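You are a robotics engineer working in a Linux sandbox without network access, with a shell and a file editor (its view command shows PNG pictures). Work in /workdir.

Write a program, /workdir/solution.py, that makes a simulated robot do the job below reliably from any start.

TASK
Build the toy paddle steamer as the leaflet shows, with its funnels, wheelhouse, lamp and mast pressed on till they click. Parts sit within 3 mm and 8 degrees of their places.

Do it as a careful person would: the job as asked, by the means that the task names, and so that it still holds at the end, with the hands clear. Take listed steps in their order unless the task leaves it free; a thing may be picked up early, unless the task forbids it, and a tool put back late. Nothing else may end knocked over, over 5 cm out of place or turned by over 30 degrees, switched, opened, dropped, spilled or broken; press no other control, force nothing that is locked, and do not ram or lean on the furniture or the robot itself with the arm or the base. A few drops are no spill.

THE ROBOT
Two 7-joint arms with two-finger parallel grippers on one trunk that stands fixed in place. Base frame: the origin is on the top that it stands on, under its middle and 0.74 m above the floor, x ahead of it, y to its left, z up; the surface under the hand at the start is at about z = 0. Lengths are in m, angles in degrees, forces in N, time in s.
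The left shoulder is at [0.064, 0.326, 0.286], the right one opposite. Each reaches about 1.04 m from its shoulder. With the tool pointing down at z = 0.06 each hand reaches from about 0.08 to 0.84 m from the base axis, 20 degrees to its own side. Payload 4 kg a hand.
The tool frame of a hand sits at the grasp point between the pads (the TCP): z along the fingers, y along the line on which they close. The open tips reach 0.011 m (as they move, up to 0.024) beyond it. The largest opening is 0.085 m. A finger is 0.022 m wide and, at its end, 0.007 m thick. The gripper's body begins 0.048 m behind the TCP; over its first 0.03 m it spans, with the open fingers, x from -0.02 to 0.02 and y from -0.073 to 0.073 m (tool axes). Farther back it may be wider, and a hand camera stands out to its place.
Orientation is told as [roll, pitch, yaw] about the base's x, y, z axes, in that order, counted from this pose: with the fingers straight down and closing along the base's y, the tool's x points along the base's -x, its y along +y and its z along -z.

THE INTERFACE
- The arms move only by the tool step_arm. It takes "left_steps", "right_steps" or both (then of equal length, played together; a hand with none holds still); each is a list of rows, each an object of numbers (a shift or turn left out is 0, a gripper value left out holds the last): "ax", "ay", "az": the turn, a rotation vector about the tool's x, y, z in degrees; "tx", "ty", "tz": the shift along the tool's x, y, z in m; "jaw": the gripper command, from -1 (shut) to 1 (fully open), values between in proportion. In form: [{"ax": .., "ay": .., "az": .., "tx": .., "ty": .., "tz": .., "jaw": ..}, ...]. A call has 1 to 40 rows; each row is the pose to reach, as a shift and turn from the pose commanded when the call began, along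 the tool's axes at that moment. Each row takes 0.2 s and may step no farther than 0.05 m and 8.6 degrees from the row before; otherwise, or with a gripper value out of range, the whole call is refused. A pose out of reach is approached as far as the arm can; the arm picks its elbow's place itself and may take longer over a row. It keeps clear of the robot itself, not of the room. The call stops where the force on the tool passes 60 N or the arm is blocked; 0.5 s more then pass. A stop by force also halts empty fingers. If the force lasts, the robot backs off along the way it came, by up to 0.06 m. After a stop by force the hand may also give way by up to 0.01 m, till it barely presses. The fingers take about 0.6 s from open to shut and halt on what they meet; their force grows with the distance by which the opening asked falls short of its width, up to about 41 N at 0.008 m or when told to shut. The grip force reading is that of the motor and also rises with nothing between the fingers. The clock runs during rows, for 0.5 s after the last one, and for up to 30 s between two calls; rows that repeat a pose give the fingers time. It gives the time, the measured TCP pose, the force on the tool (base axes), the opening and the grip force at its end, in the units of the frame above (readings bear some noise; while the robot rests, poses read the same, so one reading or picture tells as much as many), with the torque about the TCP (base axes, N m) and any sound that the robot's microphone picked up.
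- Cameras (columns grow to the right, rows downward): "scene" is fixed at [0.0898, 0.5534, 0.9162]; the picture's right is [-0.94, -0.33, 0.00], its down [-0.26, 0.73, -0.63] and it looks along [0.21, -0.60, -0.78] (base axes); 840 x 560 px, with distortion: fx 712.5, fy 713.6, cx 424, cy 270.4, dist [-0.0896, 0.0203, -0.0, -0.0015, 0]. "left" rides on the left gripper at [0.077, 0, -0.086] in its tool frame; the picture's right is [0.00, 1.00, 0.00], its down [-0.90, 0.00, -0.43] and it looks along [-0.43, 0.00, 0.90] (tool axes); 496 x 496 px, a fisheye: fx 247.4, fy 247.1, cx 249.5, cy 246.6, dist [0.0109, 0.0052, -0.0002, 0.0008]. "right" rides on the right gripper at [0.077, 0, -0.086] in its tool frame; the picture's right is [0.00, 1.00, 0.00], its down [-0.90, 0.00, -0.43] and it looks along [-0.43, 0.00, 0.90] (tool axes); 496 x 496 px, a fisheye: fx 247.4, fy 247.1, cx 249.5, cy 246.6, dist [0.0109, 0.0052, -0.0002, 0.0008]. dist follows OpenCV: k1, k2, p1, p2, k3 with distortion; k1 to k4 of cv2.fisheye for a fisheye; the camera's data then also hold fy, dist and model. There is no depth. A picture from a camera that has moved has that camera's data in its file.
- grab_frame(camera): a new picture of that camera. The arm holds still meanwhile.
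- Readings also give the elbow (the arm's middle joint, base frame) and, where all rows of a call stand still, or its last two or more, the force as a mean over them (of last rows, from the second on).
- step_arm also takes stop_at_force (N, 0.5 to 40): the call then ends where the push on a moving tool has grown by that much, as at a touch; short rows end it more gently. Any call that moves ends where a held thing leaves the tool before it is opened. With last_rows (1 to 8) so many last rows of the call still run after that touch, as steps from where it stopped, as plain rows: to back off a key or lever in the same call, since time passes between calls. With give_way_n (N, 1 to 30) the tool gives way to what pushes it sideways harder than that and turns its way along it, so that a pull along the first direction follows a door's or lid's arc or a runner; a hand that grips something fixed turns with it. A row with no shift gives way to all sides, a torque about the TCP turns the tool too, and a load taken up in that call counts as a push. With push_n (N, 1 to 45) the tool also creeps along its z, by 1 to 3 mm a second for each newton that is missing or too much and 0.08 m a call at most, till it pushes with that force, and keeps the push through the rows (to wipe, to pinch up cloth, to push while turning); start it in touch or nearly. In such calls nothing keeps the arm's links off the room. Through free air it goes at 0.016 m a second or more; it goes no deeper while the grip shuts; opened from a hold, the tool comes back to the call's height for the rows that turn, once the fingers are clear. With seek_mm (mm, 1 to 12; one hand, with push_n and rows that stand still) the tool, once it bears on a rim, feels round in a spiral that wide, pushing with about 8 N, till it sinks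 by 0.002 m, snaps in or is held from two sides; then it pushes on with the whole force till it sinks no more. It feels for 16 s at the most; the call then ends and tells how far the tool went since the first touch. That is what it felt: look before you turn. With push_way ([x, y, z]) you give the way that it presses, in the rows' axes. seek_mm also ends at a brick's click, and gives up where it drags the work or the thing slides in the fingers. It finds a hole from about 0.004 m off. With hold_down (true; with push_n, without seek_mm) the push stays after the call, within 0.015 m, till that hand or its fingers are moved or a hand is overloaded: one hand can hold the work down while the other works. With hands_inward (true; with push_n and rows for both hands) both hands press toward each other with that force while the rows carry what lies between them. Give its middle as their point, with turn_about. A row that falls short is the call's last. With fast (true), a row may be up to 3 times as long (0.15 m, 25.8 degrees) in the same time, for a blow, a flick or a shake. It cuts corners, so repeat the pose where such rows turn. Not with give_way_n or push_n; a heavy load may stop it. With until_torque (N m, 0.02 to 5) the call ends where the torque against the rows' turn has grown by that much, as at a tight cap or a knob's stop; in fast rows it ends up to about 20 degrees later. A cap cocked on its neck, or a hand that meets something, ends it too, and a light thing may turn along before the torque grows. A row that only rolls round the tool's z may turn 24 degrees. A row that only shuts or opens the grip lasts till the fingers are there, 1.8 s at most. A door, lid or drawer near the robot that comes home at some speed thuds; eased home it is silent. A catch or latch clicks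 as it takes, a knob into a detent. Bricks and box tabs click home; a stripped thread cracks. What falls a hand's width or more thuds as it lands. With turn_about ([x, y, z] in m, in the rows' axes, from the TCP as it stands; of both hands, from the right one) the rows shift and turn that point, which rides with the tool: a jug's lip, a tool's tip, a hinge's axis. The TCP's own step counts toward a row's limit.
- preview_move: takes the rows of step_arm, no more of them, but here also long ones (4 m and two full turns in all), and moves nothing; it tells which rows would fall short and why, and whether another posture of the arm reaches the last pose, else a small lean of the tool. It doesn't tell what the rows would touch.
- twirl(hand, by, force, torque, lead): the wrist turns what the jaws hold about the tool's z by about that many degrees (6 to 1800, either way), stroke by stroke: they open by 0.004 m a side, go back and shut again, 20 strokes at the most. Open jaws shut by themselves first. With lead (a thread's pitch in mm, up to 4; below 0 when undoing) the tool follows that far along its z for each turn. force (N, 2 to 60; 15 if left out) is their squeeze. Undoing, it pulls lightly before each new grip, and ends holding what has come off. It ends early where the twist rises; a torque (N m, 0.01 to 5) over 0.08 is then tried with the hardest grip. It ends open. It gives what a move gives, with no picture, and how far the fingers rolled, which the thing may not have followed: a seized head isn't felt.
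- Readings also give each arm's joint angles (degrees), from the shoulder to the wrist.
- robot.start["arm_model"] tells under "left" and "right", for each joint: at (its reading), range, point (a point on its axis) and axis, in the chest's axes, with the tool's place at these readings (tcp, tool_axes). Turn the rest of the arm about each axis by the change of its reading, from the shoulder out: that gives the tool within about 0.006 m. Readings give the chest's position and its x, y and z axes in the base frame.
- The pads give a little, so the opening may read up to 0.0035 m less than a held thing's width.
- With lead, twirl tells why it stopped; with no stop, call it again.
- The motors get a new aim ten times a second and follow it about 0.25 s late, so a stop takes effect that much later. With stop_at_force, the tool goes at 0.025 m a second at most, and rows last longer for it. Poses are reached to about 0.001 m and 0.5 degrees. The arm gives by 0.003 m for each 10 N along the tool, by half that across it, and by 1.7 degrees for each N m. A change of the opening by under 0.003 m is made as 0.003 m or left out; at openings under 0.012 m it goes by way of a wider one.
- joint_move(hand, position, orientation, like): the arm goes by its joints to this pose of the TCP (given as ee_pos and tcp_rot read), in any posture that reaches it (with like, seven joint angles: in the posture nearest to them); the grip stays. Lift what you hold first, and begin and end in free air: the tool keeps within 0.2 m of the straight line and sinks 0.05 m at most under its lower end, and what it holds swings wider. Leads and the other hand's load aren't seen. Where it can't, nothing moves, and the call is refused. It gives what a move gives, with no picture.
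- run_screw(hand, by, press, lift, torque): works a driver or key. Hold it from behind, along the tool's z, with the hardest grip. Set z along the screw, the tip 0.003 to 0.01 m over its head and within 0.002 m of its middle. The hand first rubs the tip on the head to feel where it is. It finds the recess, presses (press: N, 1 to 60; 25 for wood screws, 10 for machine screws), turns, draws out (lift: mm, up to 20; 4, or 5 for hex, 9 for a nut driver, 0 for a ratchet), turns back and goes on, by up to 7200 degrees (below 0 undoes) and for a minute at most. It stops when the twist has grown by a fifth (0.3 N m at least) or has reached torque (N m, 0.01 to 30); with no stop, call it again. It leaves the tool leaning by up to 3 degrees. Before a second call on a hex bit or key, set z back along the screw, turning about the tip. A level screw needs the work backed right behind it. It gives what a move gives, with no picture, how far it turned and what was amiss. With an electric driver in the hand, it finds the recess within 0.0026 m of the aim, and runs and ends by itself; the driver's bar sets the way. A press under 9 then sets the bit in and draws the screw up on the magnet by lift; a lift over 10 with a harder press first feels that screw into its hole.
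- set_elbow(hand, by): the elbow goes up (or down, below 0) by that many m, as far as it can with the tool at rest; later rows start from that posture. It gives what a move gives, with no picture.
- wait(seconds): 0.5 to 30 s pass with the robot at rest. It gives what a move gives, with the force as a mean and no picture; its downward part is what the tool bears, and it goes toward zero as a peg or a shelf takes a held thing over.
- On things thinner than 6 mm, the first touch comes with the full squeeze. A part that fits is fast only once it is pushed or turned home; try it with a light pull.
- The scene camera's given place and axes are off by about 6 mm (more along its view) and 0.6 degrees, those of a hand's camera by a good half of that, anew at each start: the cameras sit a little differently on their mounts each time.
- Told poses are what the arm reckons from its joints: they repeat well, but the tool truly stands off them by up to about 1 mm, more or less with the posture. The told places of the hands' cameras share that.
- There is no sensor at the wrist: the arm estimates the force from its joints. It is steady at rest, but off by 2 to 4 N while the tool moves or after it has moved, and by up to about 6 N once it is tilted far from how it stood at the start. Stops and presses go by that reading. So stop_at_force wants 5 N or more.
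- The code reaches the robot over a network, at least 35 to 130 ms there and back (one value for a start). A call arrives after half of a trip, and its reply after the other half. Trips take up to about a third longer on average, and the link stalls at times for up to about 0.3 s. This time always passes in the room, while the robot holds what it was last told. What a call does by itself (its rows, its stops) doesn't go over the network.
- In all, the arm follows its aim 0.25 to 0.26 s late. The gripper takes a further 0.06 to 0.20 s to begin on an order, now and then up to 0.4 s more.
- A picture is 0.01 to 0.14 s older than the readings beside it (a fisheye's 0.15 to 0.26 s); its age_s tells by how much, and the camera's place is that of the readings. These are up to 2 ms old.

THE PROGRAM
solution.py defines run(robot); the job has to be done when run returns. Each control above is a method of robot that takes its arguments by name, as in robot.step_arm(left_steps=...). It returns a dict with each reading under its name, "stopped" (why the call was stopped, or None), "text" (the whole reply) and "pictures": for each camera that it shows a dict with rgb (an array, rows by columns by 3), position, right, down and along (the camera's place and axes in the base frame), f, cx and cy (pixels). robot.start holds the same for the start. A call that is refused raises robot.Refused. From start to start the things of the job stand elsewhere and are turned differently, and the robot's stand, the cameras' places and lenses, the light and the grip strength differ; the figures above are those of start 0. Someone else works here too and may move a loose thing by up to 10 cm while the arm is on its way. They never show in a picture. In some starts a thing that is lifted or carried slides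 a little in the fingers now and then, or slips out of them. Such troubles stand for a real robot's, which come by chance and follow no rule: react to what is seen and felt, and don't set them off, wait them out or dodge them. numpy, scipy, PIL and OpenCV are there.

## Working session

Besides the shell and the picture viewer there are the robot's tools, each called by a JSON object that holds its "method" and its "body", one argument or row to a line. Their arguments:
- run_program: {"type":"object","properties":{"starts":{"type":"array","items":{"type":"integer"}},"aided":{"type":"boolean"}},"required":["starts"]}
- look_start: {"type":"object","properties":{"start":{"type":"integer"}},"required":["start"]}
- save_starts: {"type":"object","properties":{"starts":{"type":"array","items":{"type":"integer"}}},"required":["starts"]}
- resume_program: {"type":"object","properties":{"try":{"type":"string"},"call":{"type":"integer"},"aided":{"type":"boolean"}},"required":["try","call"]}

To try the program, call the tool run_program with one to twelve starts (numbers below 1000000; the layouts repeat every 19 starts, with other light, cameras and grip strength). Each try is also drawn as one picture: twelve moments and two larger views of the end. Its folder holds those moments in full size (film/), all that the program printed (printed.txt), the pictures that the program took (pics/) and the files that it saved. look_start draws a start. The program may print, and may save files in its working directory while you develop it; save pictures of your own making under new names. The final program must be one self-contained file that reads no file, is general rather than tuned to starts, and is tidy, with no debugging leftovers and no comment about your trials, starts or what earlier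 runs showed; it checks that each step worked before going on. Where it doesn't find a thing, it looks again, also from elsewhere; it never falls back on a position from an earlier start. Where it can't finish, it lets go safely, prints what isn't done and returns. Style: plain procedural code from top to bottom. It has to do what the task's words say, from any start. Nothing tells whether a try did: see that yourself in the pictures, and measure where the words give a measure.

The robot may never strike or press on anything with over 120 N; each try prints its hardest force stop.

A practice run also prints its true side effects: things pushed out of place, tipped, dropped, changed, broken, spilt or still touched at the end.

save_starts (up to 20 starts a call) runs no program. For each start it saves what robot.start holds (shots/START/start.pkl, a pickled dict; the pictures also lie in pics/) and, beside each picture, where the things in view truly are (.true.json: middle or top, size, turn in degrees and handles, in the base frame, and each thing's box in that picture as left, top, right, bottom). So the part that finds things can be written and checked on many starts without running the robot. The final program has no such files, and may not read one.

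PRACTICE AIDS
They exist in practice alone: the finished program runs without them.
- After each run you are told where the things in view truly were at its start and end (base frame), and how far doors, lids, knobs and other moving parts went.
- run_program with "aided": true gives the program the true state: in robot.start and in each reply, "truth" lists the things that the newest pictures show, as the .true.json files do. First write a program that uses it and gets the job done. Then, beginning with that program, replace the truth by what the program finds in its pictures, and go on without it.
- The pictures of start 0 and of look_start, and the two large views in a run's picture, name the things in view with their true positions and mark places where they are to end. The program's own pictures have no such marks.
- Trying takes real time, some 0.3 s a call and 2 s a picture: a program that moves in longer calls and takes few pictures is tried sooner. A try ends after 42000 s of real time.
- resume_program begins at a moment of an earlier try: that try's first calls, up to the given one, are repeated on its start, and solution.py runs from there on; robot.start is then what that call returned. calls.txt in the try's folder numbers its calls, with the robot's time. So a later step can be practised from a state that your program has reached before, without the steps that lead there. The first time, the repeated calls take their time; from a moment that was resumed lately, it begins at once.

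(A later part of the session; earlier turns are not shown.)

View /workdir/pics/a.png

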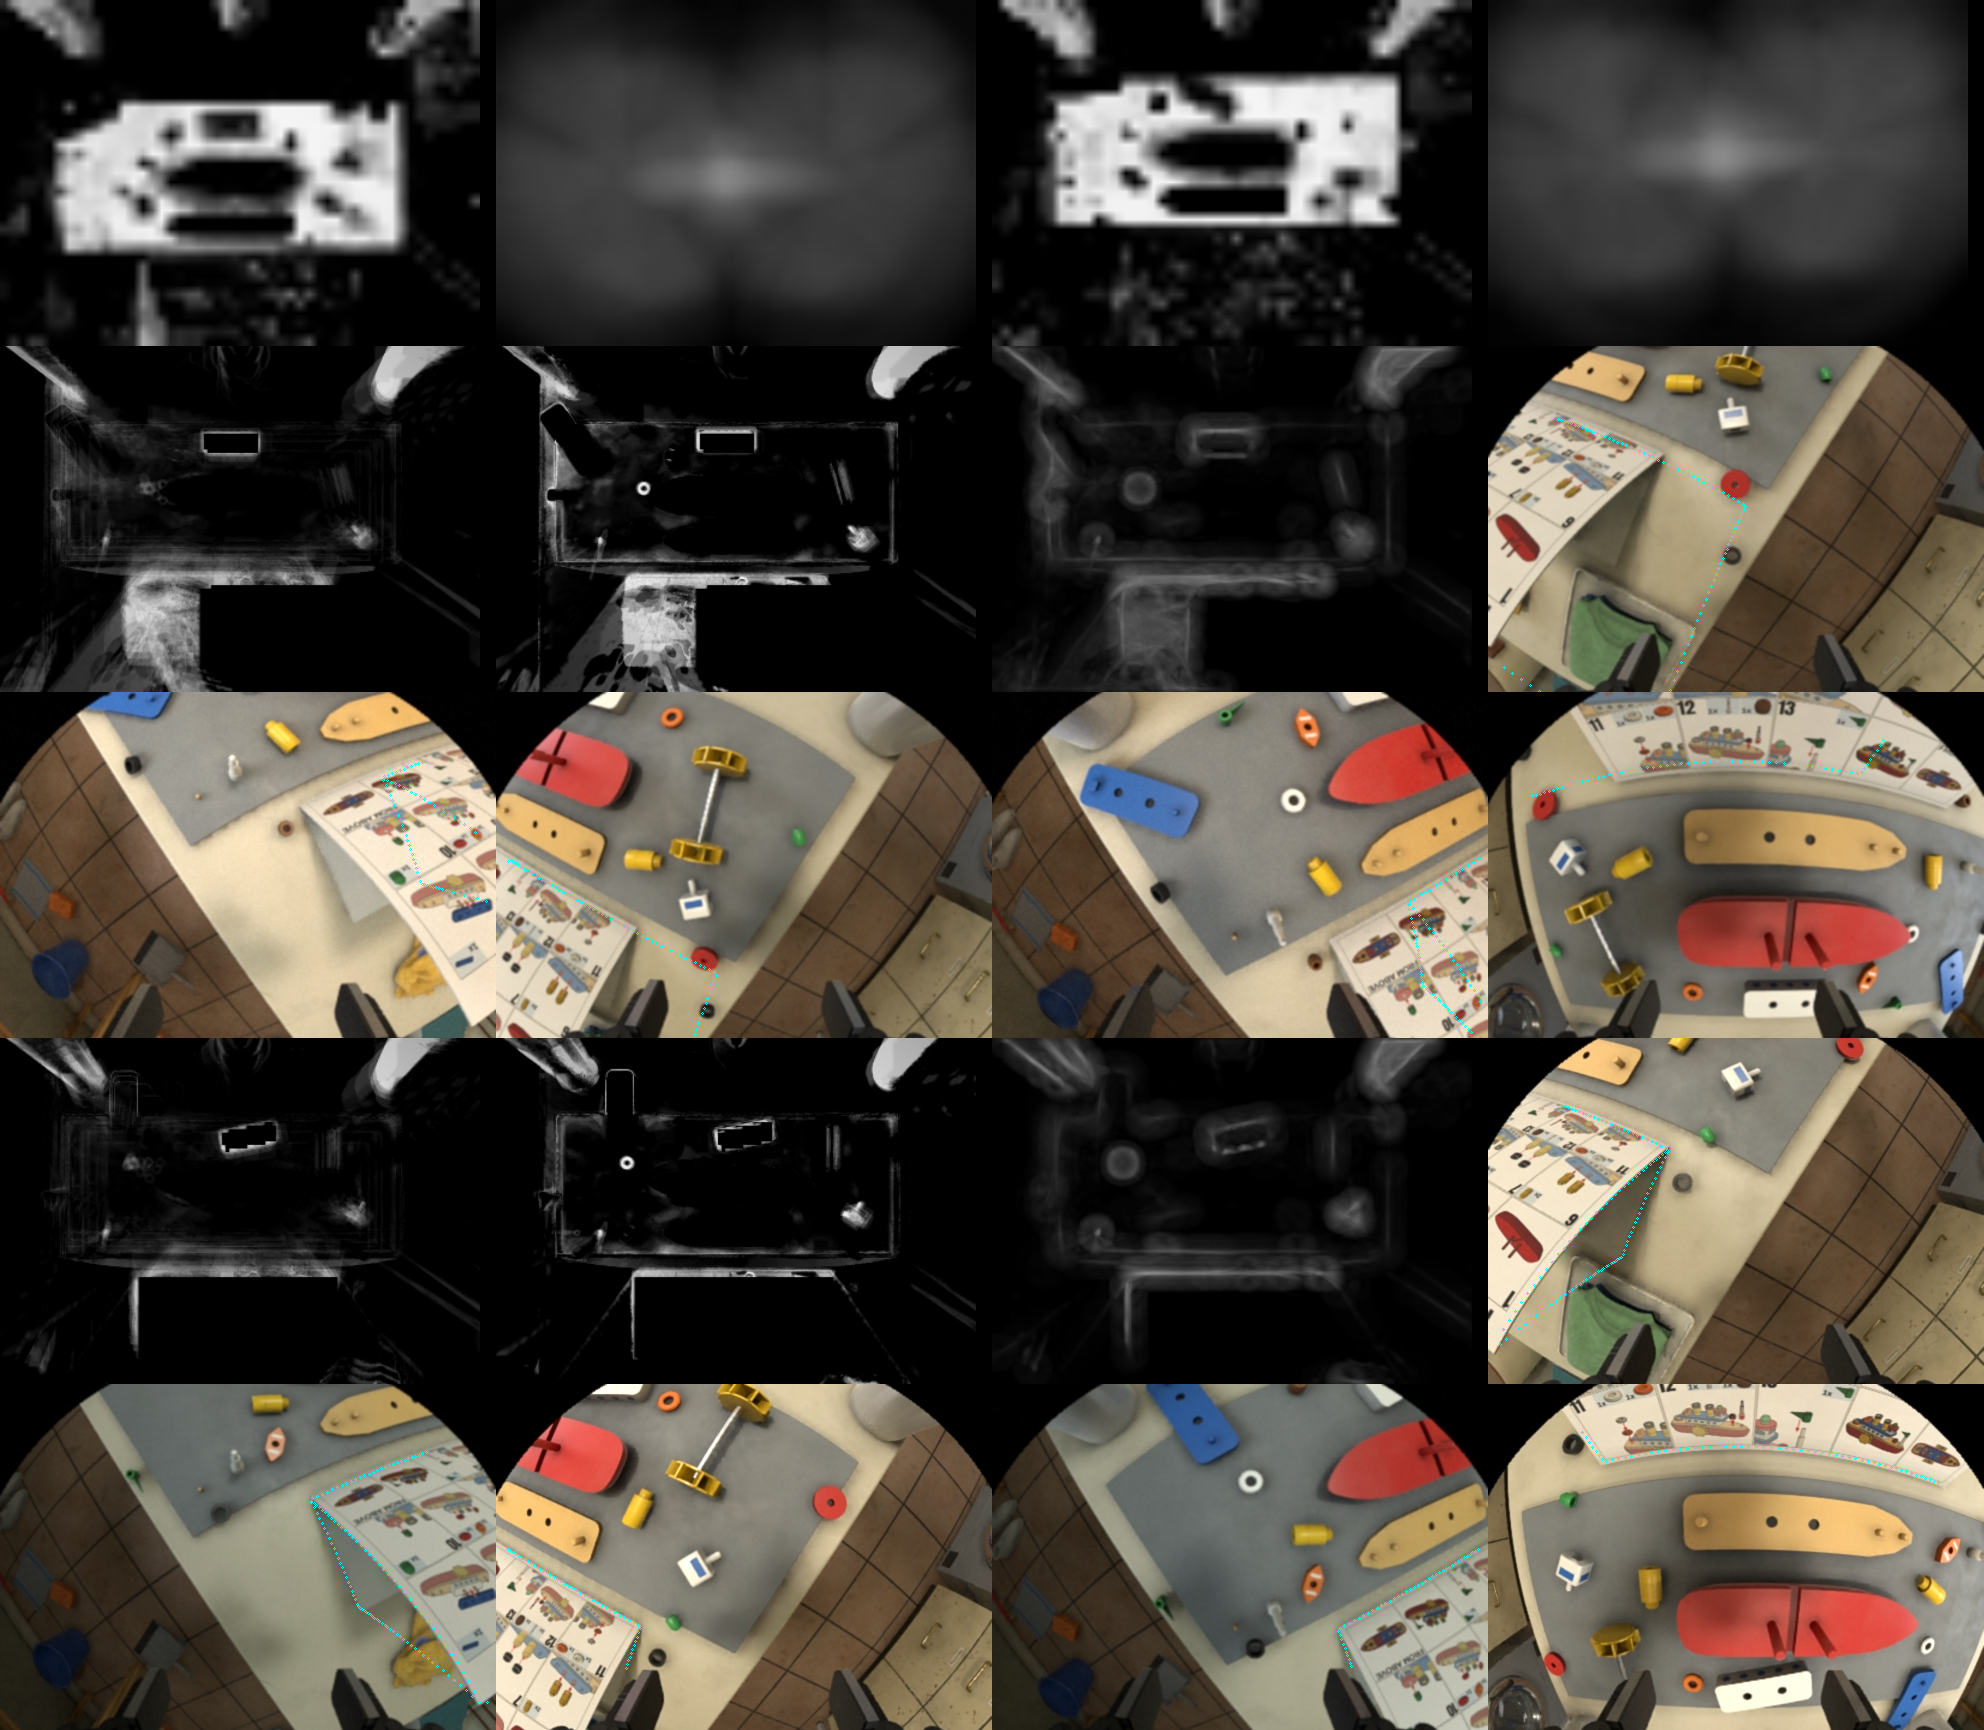

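```bash
cd /workdir; ls -la . src dev; wc -l src/*
```

```text
.:
total 52
drwxr-xr-x  9 agent agent 4096 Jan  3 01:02 .
drwxr-xr-x 22 root  root  4096 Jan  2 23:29 ..
drwxr-xr-x  2 agent agent 4096 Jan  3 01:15 data
drwxr-xr-x  2 agent agent 4096 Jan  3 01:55 dev
drwxr-xr-x  2 agent agent 4096 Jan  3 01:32 pics
drwxr-xr-x 25 agent agent 4096 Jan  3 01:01 runs
drwxr-xr-x 21 agent agent 4096 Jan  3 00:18 shots
-rw-r--r--  1 agent agent 8241 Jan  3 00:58 solution.py
drwxr-xr-x  2 agent agent 4096 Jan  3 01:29 src
drwxr-xr-x  3 agent agent 4096 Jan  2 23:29 start0
-rw-r--r--  1 agent agent  695 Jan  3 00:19 tab.py

dev:
total 36912
drwxr-xr-x 2 agent agent     4096 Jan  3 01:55 .
drwxr-xr-x 9 agent agent     4096 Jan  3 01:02 ..
-rw-r--r-- 1 agent agent     1967 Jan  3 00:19 base.py
-rw-r--r-- 1 agent agent 37674799 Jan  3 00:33 cal0.pkl
-rw-r--r-- 1 agent agent     2447 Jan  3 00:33 cal0.py
-rw-r--r-- 1 agent agent     2893 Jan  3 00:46 cal1.py
-rw-r--r-- 1 agent agent     1506 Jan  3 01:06 col0.py
-rw-r--r-- 1 agent agent     1706 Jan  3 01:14 col1.py
-rw-r--r-- 1 agent agent      664 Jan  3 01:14 col2.py
-rw-r--r-- 1 agent agent      982 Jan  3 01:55 dbg.py
-rw-r--r-- 1 agent agent     1468 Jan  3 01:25 det0.py
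-rw-r--r-- 1 agent agent     3178 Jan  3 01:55 det1.py
-rw-r--r-- 1 agent agent      683 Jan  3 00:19 e1.py
-rw-r--r-- 1 agent agent     2525 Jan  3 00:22 e2.py
-rw-r--r-- 1 agent agent     2345 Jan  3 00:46 e3.py
-rw-r--r-- 1 agent agent     2714 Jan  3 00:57 e4.py
-rw-r--r-- 1 agent agent     3172 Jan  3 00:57 e5.py
-rw-r--r-- 1 agent agent      583 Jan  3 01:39 ed.py
-rw-r--r-- 1 agent agent      673 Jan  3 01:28 leaf.py
-rw-r--r-- 1 agent agent     2172 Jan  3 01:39 lib.py
-rw-r--r-- 1 agent agent     3468 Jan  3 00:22 mv.py
-rw-r--r-- 1 agent agent     1717 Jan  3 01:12 pad0.py
-rw-r--r-- 1 agent agent     1436 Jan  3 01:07 res0.py
-rw-r--r-- 1 agent agent      809 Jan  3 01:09 res1.py
-rw-r--r-- 1 agent agent     2045 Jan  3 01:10 res2.py
-rw-r--r-- 1 agent agent     1826 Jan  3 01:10 res3.py
-rw-r--r-- 1 agent agent     2143 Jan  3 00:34 show.py
-rw-r--r-- 1 agent agent     3559 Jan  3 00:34 shp.py
-rw-r--r-- 1 agent agent     2275 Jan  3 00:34 shp1.py
-rw-r--r-- 1 agent agent     3822 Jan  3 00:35 shp2.py
-rw-r--r-- 1 agent agent      658 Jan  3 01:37 white.py

src:
total 64
drwxr-xr-x 2 agent agent  4096 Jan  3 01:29 .
drwxr-xr-x 9 agent agent  4096 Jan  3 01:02 ..
-rw-r--r-- 1 agent agent  2078 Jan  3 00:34 10_geometry.py
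-rw-r--r-- 1 agent agent  4831 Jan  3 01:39 20_shapes.py
-rw-r--r-- 1 agent agent  5963 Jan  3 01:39 30_parts.py
-rw-r--r-- 1 agent agent  3473 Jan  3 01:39 40_robot.py
-rw-r--r-- 1 agent agent  5089 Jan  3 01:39 50_cameras.py
-rw-r--r-- 1 agent agent  4622 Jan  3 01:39 55_fitting.py
-rw-r--r-- 1 agent agent 12758 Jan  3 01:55 60_finding.py
   88 src/10_geometry.py
   96 src/20_shapes.py
  127 src/30_parts.py
   75 src/40_robot.py
  104 src/50_cameras.py
   79 src/55_fitting.py
  226 src/60_finding.py
  795 total
```

```bash
cd /workdir; cat src/10*.py src/20*.py src/30*.py
```

```text
import time
from functools import lru_cache

import cv2
import numpy as np
from scipy.spatial import ConvexHull, cKDTree
from scipy.spatial.transform import Rotation

MM = 0.001
X, Y, Z = np.eye(3)
HANDS = ("left", "right")
DOWN = np.diag([-1.0, 1.0, -1.0, 1.0])


# ---------------------------------------------------------------- poses (4 x 4 matrices)

def shift(*vector):
    pose = np.eye(4)
    pose[:3, 3] = np.ravel(vector)
    return pose


def turn(axis, degrees):
    pose = np.eye(4)
    pose[:3, :3] = cv2.Rodrigues(unit(axis) * np.radians(degrees))[0]
    return pose


def frame(x, y, z, origin):
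    pose = np.eye(4)
    pose[:3] = np.column_stack([x, y, z, origin])
    return pose


def inverse(pose):
    back = np.eye(4)
    back[:3, :3] = pose[:3, :3].T
    back[:3, 3] = -pose[:3, :3].T @ pose[:3, 3]
    return back


def apply(pose, points):
    return points @ pose[:3, :3].T + pose[:3, 3]


def nudge(twist, pivot):
    """A shift (first three numbers) and a rotation vector (last three) about a pivot."""
    pose = np.eye(4)
    pose[:3, :3] = cv2.Rodrigues(np.array(twist[3:], float))[0]
    pose[:3, 3] = pivot - pose[:3, :3] @ pivot + twist[:3]
    return pose


def rotation_between(a, b):
    return Rotation.from_matrix(b[:3, :3] @ a[:3, :3].T).as_rotvec()


def gap(a, b):
    """Distance and angle (degrees) between two poses."""
    cosine = (np.sum(a[:3, :3] * b[:3, :3]) - 1) / 2
    return length(a[:3, 3] - b[:3, 3]), np.degrees(np.arccos(np.clip(cosine, -1, 1)))


def blend(a, b, share):
    return nudge(share * np.r_[b[:3, 3] - a[:3, 3], rotation_between(a, b)], a[:3, 3]) @ a


def length(vectors):
    return np.sqrt(np.sum(np.square(vectors), axis=-1))


def unit(vectors):
    vectors = np.asarray(vectors, float)
    return vectors / (length(vectors)[..., None] + 1e-12)


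def angle(a, b):
    return np.degrees(np.arccos(np.clip(unit(a) @ unit(b), -1, 1)))


def heading(vector):
    return np.degrees(np.arctan2(vector[1], vector[0]))


def wrap(degrees, period=360):
    return (degrees + period / 2) % period - period / 2


# ---------------------------------------------------------------- shapes (in mm)

def along_edges(starts, ends, spacing):
    """Points spread over line segments, with the segment and the length that each stands for."""
    sizes = length(ends - starts)
    counts = np.maximum(1, np.round(sizes / spacing)).astype(int)
    which = np.repeat(np.arange(len(counts)), counts)
    share = np.concatenate([(np.arange(n) + 0.5) / n for n in counts])
    return starts[which] + (ends - starts)[which] * share[:, None], which, (sizes / counts)[which]


def solid(corners, paint):
    """A convex piece: its corners, its faces and the edges between them."""
    corners = np.array(corners, float) * MM
    hull = ConvexHull(corners)
    normals = hull.equations[:, :3]
    edges = [[*corners[np.delete(hull.simplices[i], k)], normals[i], normals[j]]
             for i, neighbours in enumerate(hull.neighbors) for k, j in enumerate(neighbours)
             if j > i and normals[i] @ normals[j] < 0.99999]
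    middle = (corners.max(0) + corners.min(0)) / 2
    return {"corners": corners[hull.vertices], "edges": np.array(edges), "paint": paint,
            "planes": np.unique(hull.equations.round(6), axis=0),
            "triangles": corners[hull.simplices], "normals": normals,
            "middle": middle, "radius": length(corners - middle).max()}


def mark(outline, normal, paint):
    """The outline of a hole or a printed patch on a face."""
    outline = np.array(outline, float) * MM
    edges = []
    for a, b in zip(outline, np.roll(outline, -1, 0)):
        edges.append([a, b, normal, unit(outline.mean(0) - (a + b) / 2)])
    return {"edges": np.array(edges), "paint": paint, "outline": outline, "normal": np.array(normal)}


def circle(diameter, z, x=0.0, sides=28):
    around = np.linspace(0, 2 * np.pi, sides, endpoint=False)
    radius = diameter / 2 * (1 + 3.3 / sides ** 2)
    return np.column_stack([x + radius * np.cos(around), radius * np.sin(around), np.full(sides, z)])


def turned(profile, paint, x=0.0):
    """A round piece from (diameter, height) pairs."""
    sides = 28 if max(d for d, _ in profile) > 12 else 16
    return solid(np.vstack([circle(d, z, x, sides) for d, z in profile]), paint)


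def slab(outline, low, high, paint):
    return solid([(x, y, z) for x, y in outline for z in (low, high)], paint)


def mirrored(half):
    return [(x, side * y) for x, y in half for side in (1, -1)]


def rounded(back, front, half_width, radius):
    arc = np.radians(np.linspace(0, 90, 5))
    return mirrored([(end + way * radius * (np.cos(a) - 1), half_width + radius * (np.sin(a) - 1))
                     for end, way in ((back, -1), (front, 1)) for a in arc])


def bore(diameter, height, paint, x=0.0):
    return [mark(circle(diameter, 0, x), -Z, paint), mark(circle(diameter, height, x), Z, paint)]


def skin_of(piece, spacing):
    """Points spread evenly over a piece's faces, with their normals."""
    a, b, c = piece["triangles"].transpose(1, 0, 2)
    areas = np.cumsum(length(np.cross(b - a, c - a)) / 2)
    steps = np.arange(0.5, areas[-1] / spacing ** 2)
    which = np.searchsorted(areas, steps * spacing ** 2)
    u, v = np.sqrt(steps[:, None] * 0.7548777 % 1), steps[:, None] * 0.5698403 % 1
    return a[which] + u * (b - a)[which] + u * v * (c - b)[which], piece["normals"][which]


def model(solids, marks, spacing, edges_from=-np.inf, bulk=()):
    """Edge samples to see a part by, and surface samples to avoid it by. Bulk is only avoided."""
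    pieces = solids + marks
    edges = np.concatenate([piece["edges"] for piece in pieces])
    owner = np.concatenate([np.full(len(piece["edges"]), i) for i, piece in enumerate(pieces)])
    samples = along_edges(edges[:, 0], edges[:, 1], spacing * MM)
    points, which, sizes = (column[samples[0][:, 2] > edges_from * MM] for column in samples)
    edges, owner = edges[which], owner[which]
    sharp = np.sum(edges[:, 2] * edges[:, 3], 1) < 0.6
    corners = np.vstack([piece["corners"] for piece in [*solids, *bulk]])
    middle = (corners.max(0) + corners.min(0)) / 2
    skins = [skin_of(piece, 2 * spacing * MM) for piece in solids]
    skin, normals = (np.vstack(column) for column in zip(*skins))
    return {"solids": solids, "points": points, "sizes": sizes, "printed": owner >= len(solids), "sharp": sharp,
            "tangents": unit(edges[:, 1] - edges[:, 0]), "face_a": edges[:, 2], "face_b": edges[:, 3],
            "paints": np.array([piece["paint"] for piece in pieces])[owner], "paint": solids[0]["paint"],
            "skin": skin, "normals": normals, "cloud": np.vstack([corners, skin, points[sharp][::2]]),
            "skin paints": np.repeat([piece["paint"] for piece in solids], [len(s) for s, _ in skins]),
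            "corners": corners, "middle": middle, "radius": length(corners - middle).max()}


# ---------------------------------------------------------------- the kit
# Each part's frame has its origin under its socket, z up and x toward the bow.

POST = 22
HULL_TOP, DECK, SALOON, UPPER = 40.3, 10.0, 26.0, 8.0
BOARD = (150, 360, 9)
HULL_LINE = [(-117.1, 8), (-115, 19.7), (-108.8, 29), (-100, 33.8), (-80, 36.7), (-50, 37.2), (-4.8, 37.6),
             (4.8, 37.6), (40, 37.3), (70, 36.5), (95, 34.4), (120, 28.3), (140, 19.1), (154.1, 9.6), (160.2, 2)]


def hull_shape():
    layers = ((HULL_TOP, 1, 1), (8.6, 0.92, 0.934), (0, 0.85, 0.76))
    solids = [solid([(x if abs(x) < 10 else x * long, y * wide, z) for z, long, wide in layers
                     for x, y in mirrored(HULL_LINE) if x * side > 0], "red") for side in (-1, 1)]
    solids.append(slab(mirrored([(-5, 36), (5, 36)]), 8, 31, "red"))
    solids += [peg(9.7, HULL_TOP, 100, "red", x) for x in (-POST, POST)]
    return model(solids, [], 2.5, edges_from=HULL_TOP - 1)


def axle_shape():
    def drum(diameter, ends, paint, sides):
        return solid(np.vstack([circle(diameter, y, 0, sides) for y in ends])[:, [0, 2, 1]], paint)
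    return model([drum(48, (45, 60), "yellow", 28), drum(48, (-60, -45), "yellow", 28),
                  drum(6, (-45, 45), "steel", 12)], [], 2,
                 bulk=[drum(56, (y - 3, y + 3), "yellow", 40) for y in (-57, -48, 48, 57)])


def post_holes(height, paint):
    return bore(11.1, height, paint, -POST) + bore(11.1, height, paint, POST)


def peg(diameter, low, high, paint, x=0.0):
    return turned([(diameter, low), (diameter, high - 3), (diameter - 2, high)], paint, x)


def deck_shape():
    stern = [(x, y) for x, y in rounded(-110.3, 0, 29, 12) if x < -50]
    plate = slab(stern + mirrored([(90, 29), (125.4, 21), (149, 6)]), 0, DECK, "tan")
    pegs = [peg(9.7, DECK, 32, "tan", -92), peg(7.8, DECK, 20, "tan", 98), peg(7.8, DECK, 22, "tan", 131)]
    return model([plate] + pegs, post_holes(DECK, "tan"), 2)


def saloon_shape():
    return model([slab(rounded(-60, 60, 23, 8), 0, SALOON, "white")], post_holes(SALOON, "white"), 2)


def upper_deck_shape():
    return model([slab(rounded(-76, 76, 27, 12), 0, UPPER, "blue"), peg(8, UPPER, 17, "blue", -56),
                  slab(mirrored([(50.3, 5.7), (61.7, 5.7)]), UPPER, 15, "blue")],
                 post_holes(UPPER, "blue"), 1.5)


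def funnel_shape():
    return model([turned([(24, 0), (24, 36)], "yellow"), turned([(15, 36), (15, 42.5), (13.3, 44.7)], "yellow")],
                 bore(11, 36, "yellow")[:1], 1.5)


def ring_shape(profile, hole, paint):
    return model([turned(profile, paint)], bore(hole, profile[-1][1], paint), 1.2)


def wheelhouse_shape():
    socket = mark([(-6.4, -6.4, 0), (6.4, -6.4, 0), (6.4, 6.4, 0), (-6.4, 6.4, 0)], -Z, "white")
    pane = ((-1, 13), (1, 13), (1, 22), (-1, 22))
    windows = [mark([(15 * side, 11 * u, z) for u, z in pane], side * X, "white") for side in (1, -1)]
    windows += [mark([(9 * u, 17 * side, z) for u, z in pane], side * Y, "white") for side in (1, -1)]
    return model([slab(rounded(-15, 15, 17, 4), 0, 26, "glazed"), peg(8, 26, 44, "glazed")],
                 [socket] + windows, 1.3)


def lifeboat_shape():
    thwarts = [mark([(x, side * y, 13) for x, y in ((-7, 8.8), (7, 8.8), (7, 13.2), (-7, 13.2))], Z, "orange")
               for side in (1, -1)]
    return model([slab(mirrored([(-11, 11), (11, 11), (-1.3, 24.8), (1.3, 24.8)]), 0, 13, "orange")],
                 bore(9, 13, "orange") + thwarts, 1.2)


def lamp_shape():
    return model([turned([(16, 0), (16, 13.5), (14.6, 16), (9, 19.5)], "green")], bore(9, 20, "green")[:1], 1)


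def mast_shape():
    return model([turned([(16, 0), (16, 19.7), (10, 23.5)], "white"), turned([(10, 23), (10, 58)], "white"),
                  peg(6.3, 58, 82, "white")], bore(9, 20, "white")[:1], 1.5)


def flag_shape():
    pennant = solid([(x, y, z) for x, z in ((-6, 1.3), (-6, 18.7), (-32, 10)) for y in (-0.9, 0.9)], "green")
    return model([turned([(13.8, 0), (13.8, 20)], "green"), pennant], bore(7.2, 20, "green"), 1)


@lru_cache(maxsize=None)
def shape_of(kind):
    buoy = [(23, 0), (26.6, 1.3), (27.8, 3.2), (27.8, 5.8), (26.6, 7.7), (23, 9)]
    rings = {"funnel top": ([(25.8, 0), (25.8, 12)], 16, "black"),
             "roof": ([(40, 0), (40, 9)], 9, "red"),
             "orange ring": (buoy, 12, "orange"), "white ring": (buoy, 12, "white"),
             "barrel": ([(17.2, 0), (20.7, 7.5), (20.7, 12.5), (17.2, 20)], 9, "brown")}
    if kind in rings:
        return ring_shape(*rings[kind])
    if kind == "board":
        return model([slab(mirrored([(-BOARD[0], BOARD[1]), BOARD[:2]]), 0, BOARD[2], "grey")], [], 6)
    if kind == "rim":
        return model([slab(mirrored([(-300, 130), (0, 130)]), 0, BOARD[2], "grey")], [], 6, edges_from=8)
    if kind == "leaflet":
        return model([solid([(x, y, z) for x, z in ((0, 0), (142, 270), (178, 0)) for y in (-209, 209)],
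                            "paper")], [], 8)
    return {"hull": hull_shape, "axle": axle_shape, "main deck": deck_shape, "saloon": saloon_shape,
            "upper deck": upper_deck_shape, "funnel": funnel_shape, "wheelhouse": wheelhouse_shape,
            "lifeboat": lifeboat_shape, "lamp": lamp_shape, "mast": mast_shape, "flag": flag_shape}[kind]()


ROUND = ("funnel", "funnel top", "roof", "lamp", "orange ring", "white ring", "barrel", "mast")
REVERSIBLE = ("funnel top", "roof", "orange ring", "white ring", "barrel")
TWO_ENDED = ("axle", "saloon", "lifeboat", "board")


@lru_cache(maxsize=None)
def symmetries(kind):
    """The moves, in its own frame, that leave a part looking the same."""
    spins = [turn(Z, a) for a in range(0, 360, 15 if kind in ROUND else 180 if kind in TWO_ENDED else 360)]
    if kind == "axle":
        return [spin @ turn(Y, a) for spin in spins for a in range(0, 360, 15)]
    flip = shift(2 * shape_of(kind)["middle"]) @ turn(X, 180)
    return spins + [spin @ flip for spin in spins if kind in REVERSIBLE]
```

```bash
cd /workdir; cat src/40*.py src/50*.py src/55*.py
```

```text
# ---------------------------------------------------------------- the robot's body

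SIDE = {"left": 1, "right": -1}
OTHER = {"left": "right", "right": "left"}
UPPER_ARM, FOREARM, WRIST = 0.4208, 0.3143, 0.3095
OPEN = 0.085
PAD_HALF, PAD_LENGTH = 11 * MM, 37.5 * MM


def tip_reach(opening):
    """How far the finger tips reach beyond the TCP."""
    return np.sqrt(0.0575 ** 2 - (0.037 - (OPEN - opening) / 2) ** 2) - 0.033


@lru_cache(maxsize=200)
def hand_boxes(opening):
    """The hand as boxes in the tool frame: low corners and high corners. The pads come first."""
    y, tip = opening / 2 / MM, tip_reach(opening) / MM
    outer = max(y + 32, 64)
    finger = [(-11, y, tip - 38, 11, y + 7.5, tip), (-11, y + 6, tip - 40, 11, y + 13.5, tip - 7),
              (-14, y + 3, tip - 56, 14, y + 32, tip - 41),
              (-19.5, min(y, 8 + y / 2), -62, 19.5, y + 15, tip - 38),
              (-14, y + 10, -62, 14, max(y + 32, 50), tip - 54), (-20, 0, -95, 20, outer, -50)]
    boxes = [(x0, min(s * y0, s * y1), z0, x1, max(s * y0, s * y1), z1)
             for x0, y0, z0, x1, y1, z1 in finger for s in (1, -1)]
    boxes += [(-18, -25, -90, 18, 25, -48), (-30, -38, -100, 30, 38, -85), (-39, -39, -145, 39, 39, -98),
              (-58, -20, -125, -30, 20, -86), (62, -17, -115, 99, 17, -80), (35, -10, -125, 70, 10, -100),
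              (30, -47, -178, 76, 47, -138), (-44, -44, -260, 44, 44, -145)]
    boxes = np.array(boxes) * MM
    return boxes[:, :3], boxes[:, 3:]


def shoulder_of(hand):
    return np.array([0.06, 0.33 * SIDE[hand], 0.2857])


def posture(hand, pose, swivel=0.0):
    """Joint angles, elbow and wrist for a tool pose, with the elbow swung aside by swivel degrees."""
    shoulder = shoulder_of(hand)
    wrist = pose[:3, 3] - WRIST * pose[:3, 2]
    line = wrist - shoulder
    span = length(line)
    bend = np.arccos(np.clip((span ** 2 - UPPER_ARM ** 2 - FOREARM ** 2) / (2 * UPPER_ARM * FOREARM), -1, 1))
    lean = np.arccos(line[2] / span) - np.arctan2(FOREARM * np.sin(bend), UPPER_ARM + FOREARM * np.cos(bend))
    upper = turn(line, swivel) @ turn(Z, heading(line)) @ turn(Y, np.degrees(lean))
    rest = (upper @ turn(Y, np.degrees(bend))).T @ pose @ np.diag([-1, -1, 1, 1])
    first, last = euler_zyz(upper), euler_zyz(rest)
    if abs(first[2]) > 90:
        first = wrap(first * [1, -1, 1] + [180, 0, 180])
    side = SIDE[hand]
    joints = np.r_[first * [-side, 1, side], np.degrees(bend), last * [side, 1, side]]
    return joints, shoulder + UPPER_ARM * upper[:3, 2], wrist


def euler_zyz(m):
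    return np.degrees([np.arctan2(m[1, 2], m[0, 2]), np.arccos(np.clip(m[2, 2], -1, 1)),
                       np.arctan2(m[2, 1], -m[2, 0])])


def polar_of(hand, pose, last_joint):
    """A pose as its arm sees it: bearing, distance, height, lean (two numbers) and spin."""
    line = pose[:3, 3] - shoulder_of(hand)
    local = turn(Z, -heading(line)) @ pose
    lean = unit(np.cross(-Z, local[:3, 2])) * angle(-Z, local[:3, 2])
    spin = heading((turn(lean, -length(lean)) @ local)[:3, 0])
    near = -SIDE[hand] * last_joint
    return np.array([heading(line), length(line[:2]), pose[2, 3], *lean[:2], near + wrap(spin - near)])


def from_polar(hand, polar):
    bearing, distance, height, lean_x, lean_y, spin = polar
    return (shift(shoulder_of(hand) * [1, 1, 0]) @ turn(Z, bearing) @ shift(distance, 0, height)
            @ turn([lean_x, lean_y, 0], np.hypot(lean_x, lean_y)) @ turn(Z, spin + 180) @ DOWN)


# ---------------------------------------------------------------- the hands' cameras

def tool_pose(reading, hand):
    pose = shift(reading[hand + "_ee_pos"])
    pose[:3, :3] = Rotation.from_euler("xyz", reading[hand + "_tcp_rot"], degrees=True).as_matrix()
    return pose @ DOWN


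def view_of(picture, hand, reading):
    """A hand's picture, with where its camera and both hands were."""
    return {"hand": hand, "rgb": cv2.GaussianBlur(np.asarray(picture["rgb"], np.float32), (0, 0), 0.6),
            "told": frame(picture["right"], picture["down"], picture["along"], picture["position"]),
            "focus": np.array([picture["f"], picture["fy"]]), "centre": np.array([picture["cx"], picture["cy"]]),
            "bend": np.r_[np.array(picture["dist"])[::-1], 1], "maps": {},
            "hands": {h: (tool_pose(reading, h), reading[h + "_gripper_width"]) for h in HANDS}}


def camera_of(cell, view):
    return view["told"] @ cell["mounts"][view["hand"]]


def project(view, camera, points):
    local = (points - camera[:3, 3]) @ camera[:3, :3]
    aside = length(local[..., :2]) + 1e-12
    off_axis = np.arctan2(aside, local[..., 2])
    scale = off_axis * np.polyval(view["bend"], off_axis ** 2) / aside
    return local[..., :2] * scale[..., None] * view["focus"] + view["centre"]


def sample(image, pixels, method=cv2.INTER_LINEAR):
    grid = np.asarray(pixels, np.float32).reshape(len(pixels), -1, 2)
    return cv2.remap(image, grid, None, method).reshape(pixels.shape[:-1] + image.shape[2:])


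def behind_planes(planes, points, eye):
    """Which points a convex piece hides from the eye."""
    near, far = points @ planes[:, :3].T + planes[:, 3], planes[:, :3] @ eye + planes[:, 3]
    cut = near / (near - far + 1e-15)
    return np.where(near > far, cut, 0).max(1).clip(0) < np.where(near <= far, cut, 1).min(1).clip(None, 1)


def grazing(rays, line, radius):
    """Which rays from an eye pass through a ball at the end of a line from it."""
    return np.flatnonzero(line @ line - (rays @ line).clip(0) ** 2 < radius ** 2)


def behind_thing(thing, points, eye, margin):
    back = inverse(thing["pose"])
    points, eye = apply(back, points), apply(back, eye)
    rays = unit(points - eye)
    hidden = np.zeros(len(points), bool)
    for piece in shape_of(thing["kind"])["solids"]:
        close = grazing(rays, piece["middle"] - eye, piece["radius"] + 2 * MM)
        if len(close):
            hidden[close] |= behind_planes(piece["planes"] - [0, 0, 0, margin], points[close], eye)
    return hidden


def behind_hand(pose, opening, points, eye, own):
    """Which points a hand hides. From its own camera, only the fingers and the palm are in the way."""
    low, high = (corners.T[:, :13 if own else None, None] for corners in hand_boxes(opening))
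    points, eye = (apply(inverse(pose), np.atleast_2d(given)).T[:, None] for given in (points, eye))
    first, second = ((bound - points) / (eye - points + 1e-15) for bound in (low - 0.7 * MM, high + 0.7 * MM))
    enter, leave = np.minimum(first, second).max(0), np.maximum(first, second).min(0)
    return (enter.clip(0) < leave.clip(None, 1)).any(0)


def centre_of(thing):
    return apply(thing["pose"], shape_of(thing["kind"])["middle"])


def in_sight(view, camera, points, things):
    """Which points lie in the picture, hidden neither by the hands nor by the things."""
    pixels, eye = project(view, camera, points) - view["centre"], camera[:3, 3]
    seen, rays = (length(pixels) < 252) & (abs(pixels).max(1) < 240), unit(points - eye)
    for hand, (pose, opening) in view["hands"].items():
        if len(grazing(rays, apply(pose, -0.12 * Z) - eye, 0.16)):
            seen[seen] = ~behind_hand(pose, opening, points[seen], eye, hand == view["hand"])
    for thing in things:
        close = grazing(rays, centre_of(thing) - eye, shape_of(thing["kind"])["radius"])
        if len(close):
            seen[close] &= ~behind_thing(thing, points[close], eye, -0.3 * MM)
    return seen


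def facing_edges(shape, eye):
    """The edge samples that would show from an eye (in the part's frame) if nothing hid them."""
    rays = unit(eye - shape["points"])
    a, b = np.sum(rays * shape["face_a"], 1), np.sum(rays * shape["face_b"], 1)
    crease = shape["sharp"] & (np.minimum(a, b) > 0.2)
    return np.flatnonzero(np.where(shape["printed"], a > 0.25, (a * b < 0) | crease))


def draw_edges(view, camera, shape, pose, chosen):
    """Edge samples in a picture: points, pixels, outward normals, and the pixels of edge each stands for."""
    points = apply(pose, shape["points"][chosen])
    outward = shape["face_b"][chosen] + shape["face_a"][chosen] * ~shape["printed"][chosen, None]
    steps = np.array([0 * outward, shape["tangents"][chosen], outward]) @ pose[:3, :3].T
    pixels, along, out = project(view, camera, points + 1e-4 * steps)
    normals = unit((along - pixels)[:, ::-1] * [1, -1])
    normals *= np.where(np.sum(normals * (out - pixels), 1) < 0, -1, 1)[:, None]
    return points, pixels, normals, np.minimum(length(along - pixels) * 1e4 * shape["sizes"][chosen], 4)


# ---------------------------------------------------------------- fitting shapes to edges

TONES = np.array([[0.4, 0.4, 0.4], [1.0, -1.0, 0.0], [0.6, 0.6, -1.2]], np.float32)


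def find_edges(view, pixels, normals, reach):
    """How far along each normal the likeliest edge lies (pixels), and how clear it is (0 to 1)."""
    steps = np.arange(-reach - 1, reach + 1.01, 0.25)
    line = sample(view["rgb"], pixels[:, None] + normals[:, None] * steps[:, None], cv2.INTER_CUBIC)
    slope, steps = length((line[:, 8:] - line[:, :-8]) @ TONES.T), steps[5:-5]
    peaks = slope[:, 1:-1] * (slope[:, 1:-1] >= np.maximum(slope[:, 2:], slope[:, :-2]))
    best = np.argmax(np.sqrt(peaks) * np.exp(-(steps / reach) ** 2), 1)
    return steps[best], np.clip((peaks[np.arange(len(best)), best] - 7) / 25, 0, 1)


def freedom(things, pose, shifts, turns):
    """How far things may move together in a fit: mm along and degrees about the axes of a pose."""
    return {"things": things, "frame": pose,
            "spread": np.r_[np.ones(3) * shifts * MM, np.ones(3) * np.radians(turns)]}


def motion(pose, twist):
    return pose @ nudge(twist, np.zeros(3)) @ inverse(pose)


def among(thing, things):
    return any(thing is other for other in things)


def fit(cell, views, freedoms, reaches=(5, 3, 2, 2), calibrate=False):
    """Move things (and, a little, the cameras) till their edges lie on those in the pictures."""
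    things = list({id(thing): thing for free in freedoms for thing in free["things"]}.values())
    blockers = things + [other for other in cell["things"] if not among(other, things)]
    first = len(freedoms)
    freedoms = freedoms + [freedom([], camera_of(cell, view), cell["slack"], cell["slack"] / 8) for view in views]
    freedoms += [freedom([], np.eye(4), 4 * calibrate, 0.5 * calibrate) for _ in HANDS]
    spreads = np.array([free["spread"] for free in freedoms])
    state = np.zeros(spreads.shape)
    began = [thing["pose"] for thing in things]
    movers = [[i for i in range(first) if among(thing, freedoms[i]["things"])] for thing in things]
    for reach in reaches:
        slopes, misses, weights = [np.zeros((1, state.size))], [[0]], [[0]]
        for thing in things:
            thing["shown"] = thing["matched"] = 0
        for k, view in enumerate(views):
            own = [first + k, first + len(views) + HANDS.index(view["hand"])]
            camera = view["camera"] = camera_of(cell, view) @ nudge((state * spreads)[own].sum(0), np.zeros(3))
            for thing, moved_by in zip(things, movers):
                shape = shape_of(thing["kind"])
                chosen = facing_edges(shape, apply(inverse(thing["pose"]), camera[:3, 3]))
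                chosen = chosen[in_sight(view, camera, apply(thing["pose"], shape["points"][chosen]), blockers)]
                if len(chosen) < 4:
                    continue
                points, pixels, normals, sizes = draw_edges(view, camera, shape, thing["pose"], chosen)
                miss, clear = find_edges(view, pixels, normals, reach)
                pull = np.sum((project(view, camera, points + 1e-4 * np.eye(3)[:, None]) - pixels) * normals, 2).T
                slope = np.zeros((len(chosen), *state.shape))
                for i in moved_by + own:
                    pose, sign = (camera, -1e4) if i in own else (freedoms[i]["frame"], 1e4)
                    twists = np.hstack([pull @ pose[:3, :3], np.cross(points - pose[:3, 3], pull) @ pose[:3, :3]])
                    slope[:, i] = sign * twists * spreads[i]
                slopes.append(slope.reshape(len(chosen), -1))
                misses.append(miss + slopes[-1] @ state.ravel())
                weights.append(clear * sizes / (1 + clear @ sizes / 150))
                thing["shown"] += sizes.sum()
                thing["matched"] += sizes @ (clear * (abs(miss) < 1))
        slopes, misses, weights = np.vstack(slopes), np.concatenate(misses), np.concatenate(weights)
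        for scale in (0.6, 0.35, 0.25):
            robust = weights / (1 + ((misses - slopes @ state.ravel()) / (scale * reach)) ** 2) * (2 / reach) ** 2
            doubt = np.linalg.inv(slopes.T * robust @ slopes + np.eye(state.size))
            state = (doubt @ (slopes.T @ (robust * misses))).reshape(state.shape)
        for thing, pose, moved_by in zip(things, began, movers):
            for i in reversed(moved_by):
                pose = motion(freedoms[i]["frame"], state[i] * spreads[i]) @ pose
            thing["pose"] = pose
    for hand, twist in zip(HANDS, (state * spreads)[-2:]):
        cell["mounts"][hand] = cell["mounts"][hand] @ nudge(twist, np.zeros(3))
```

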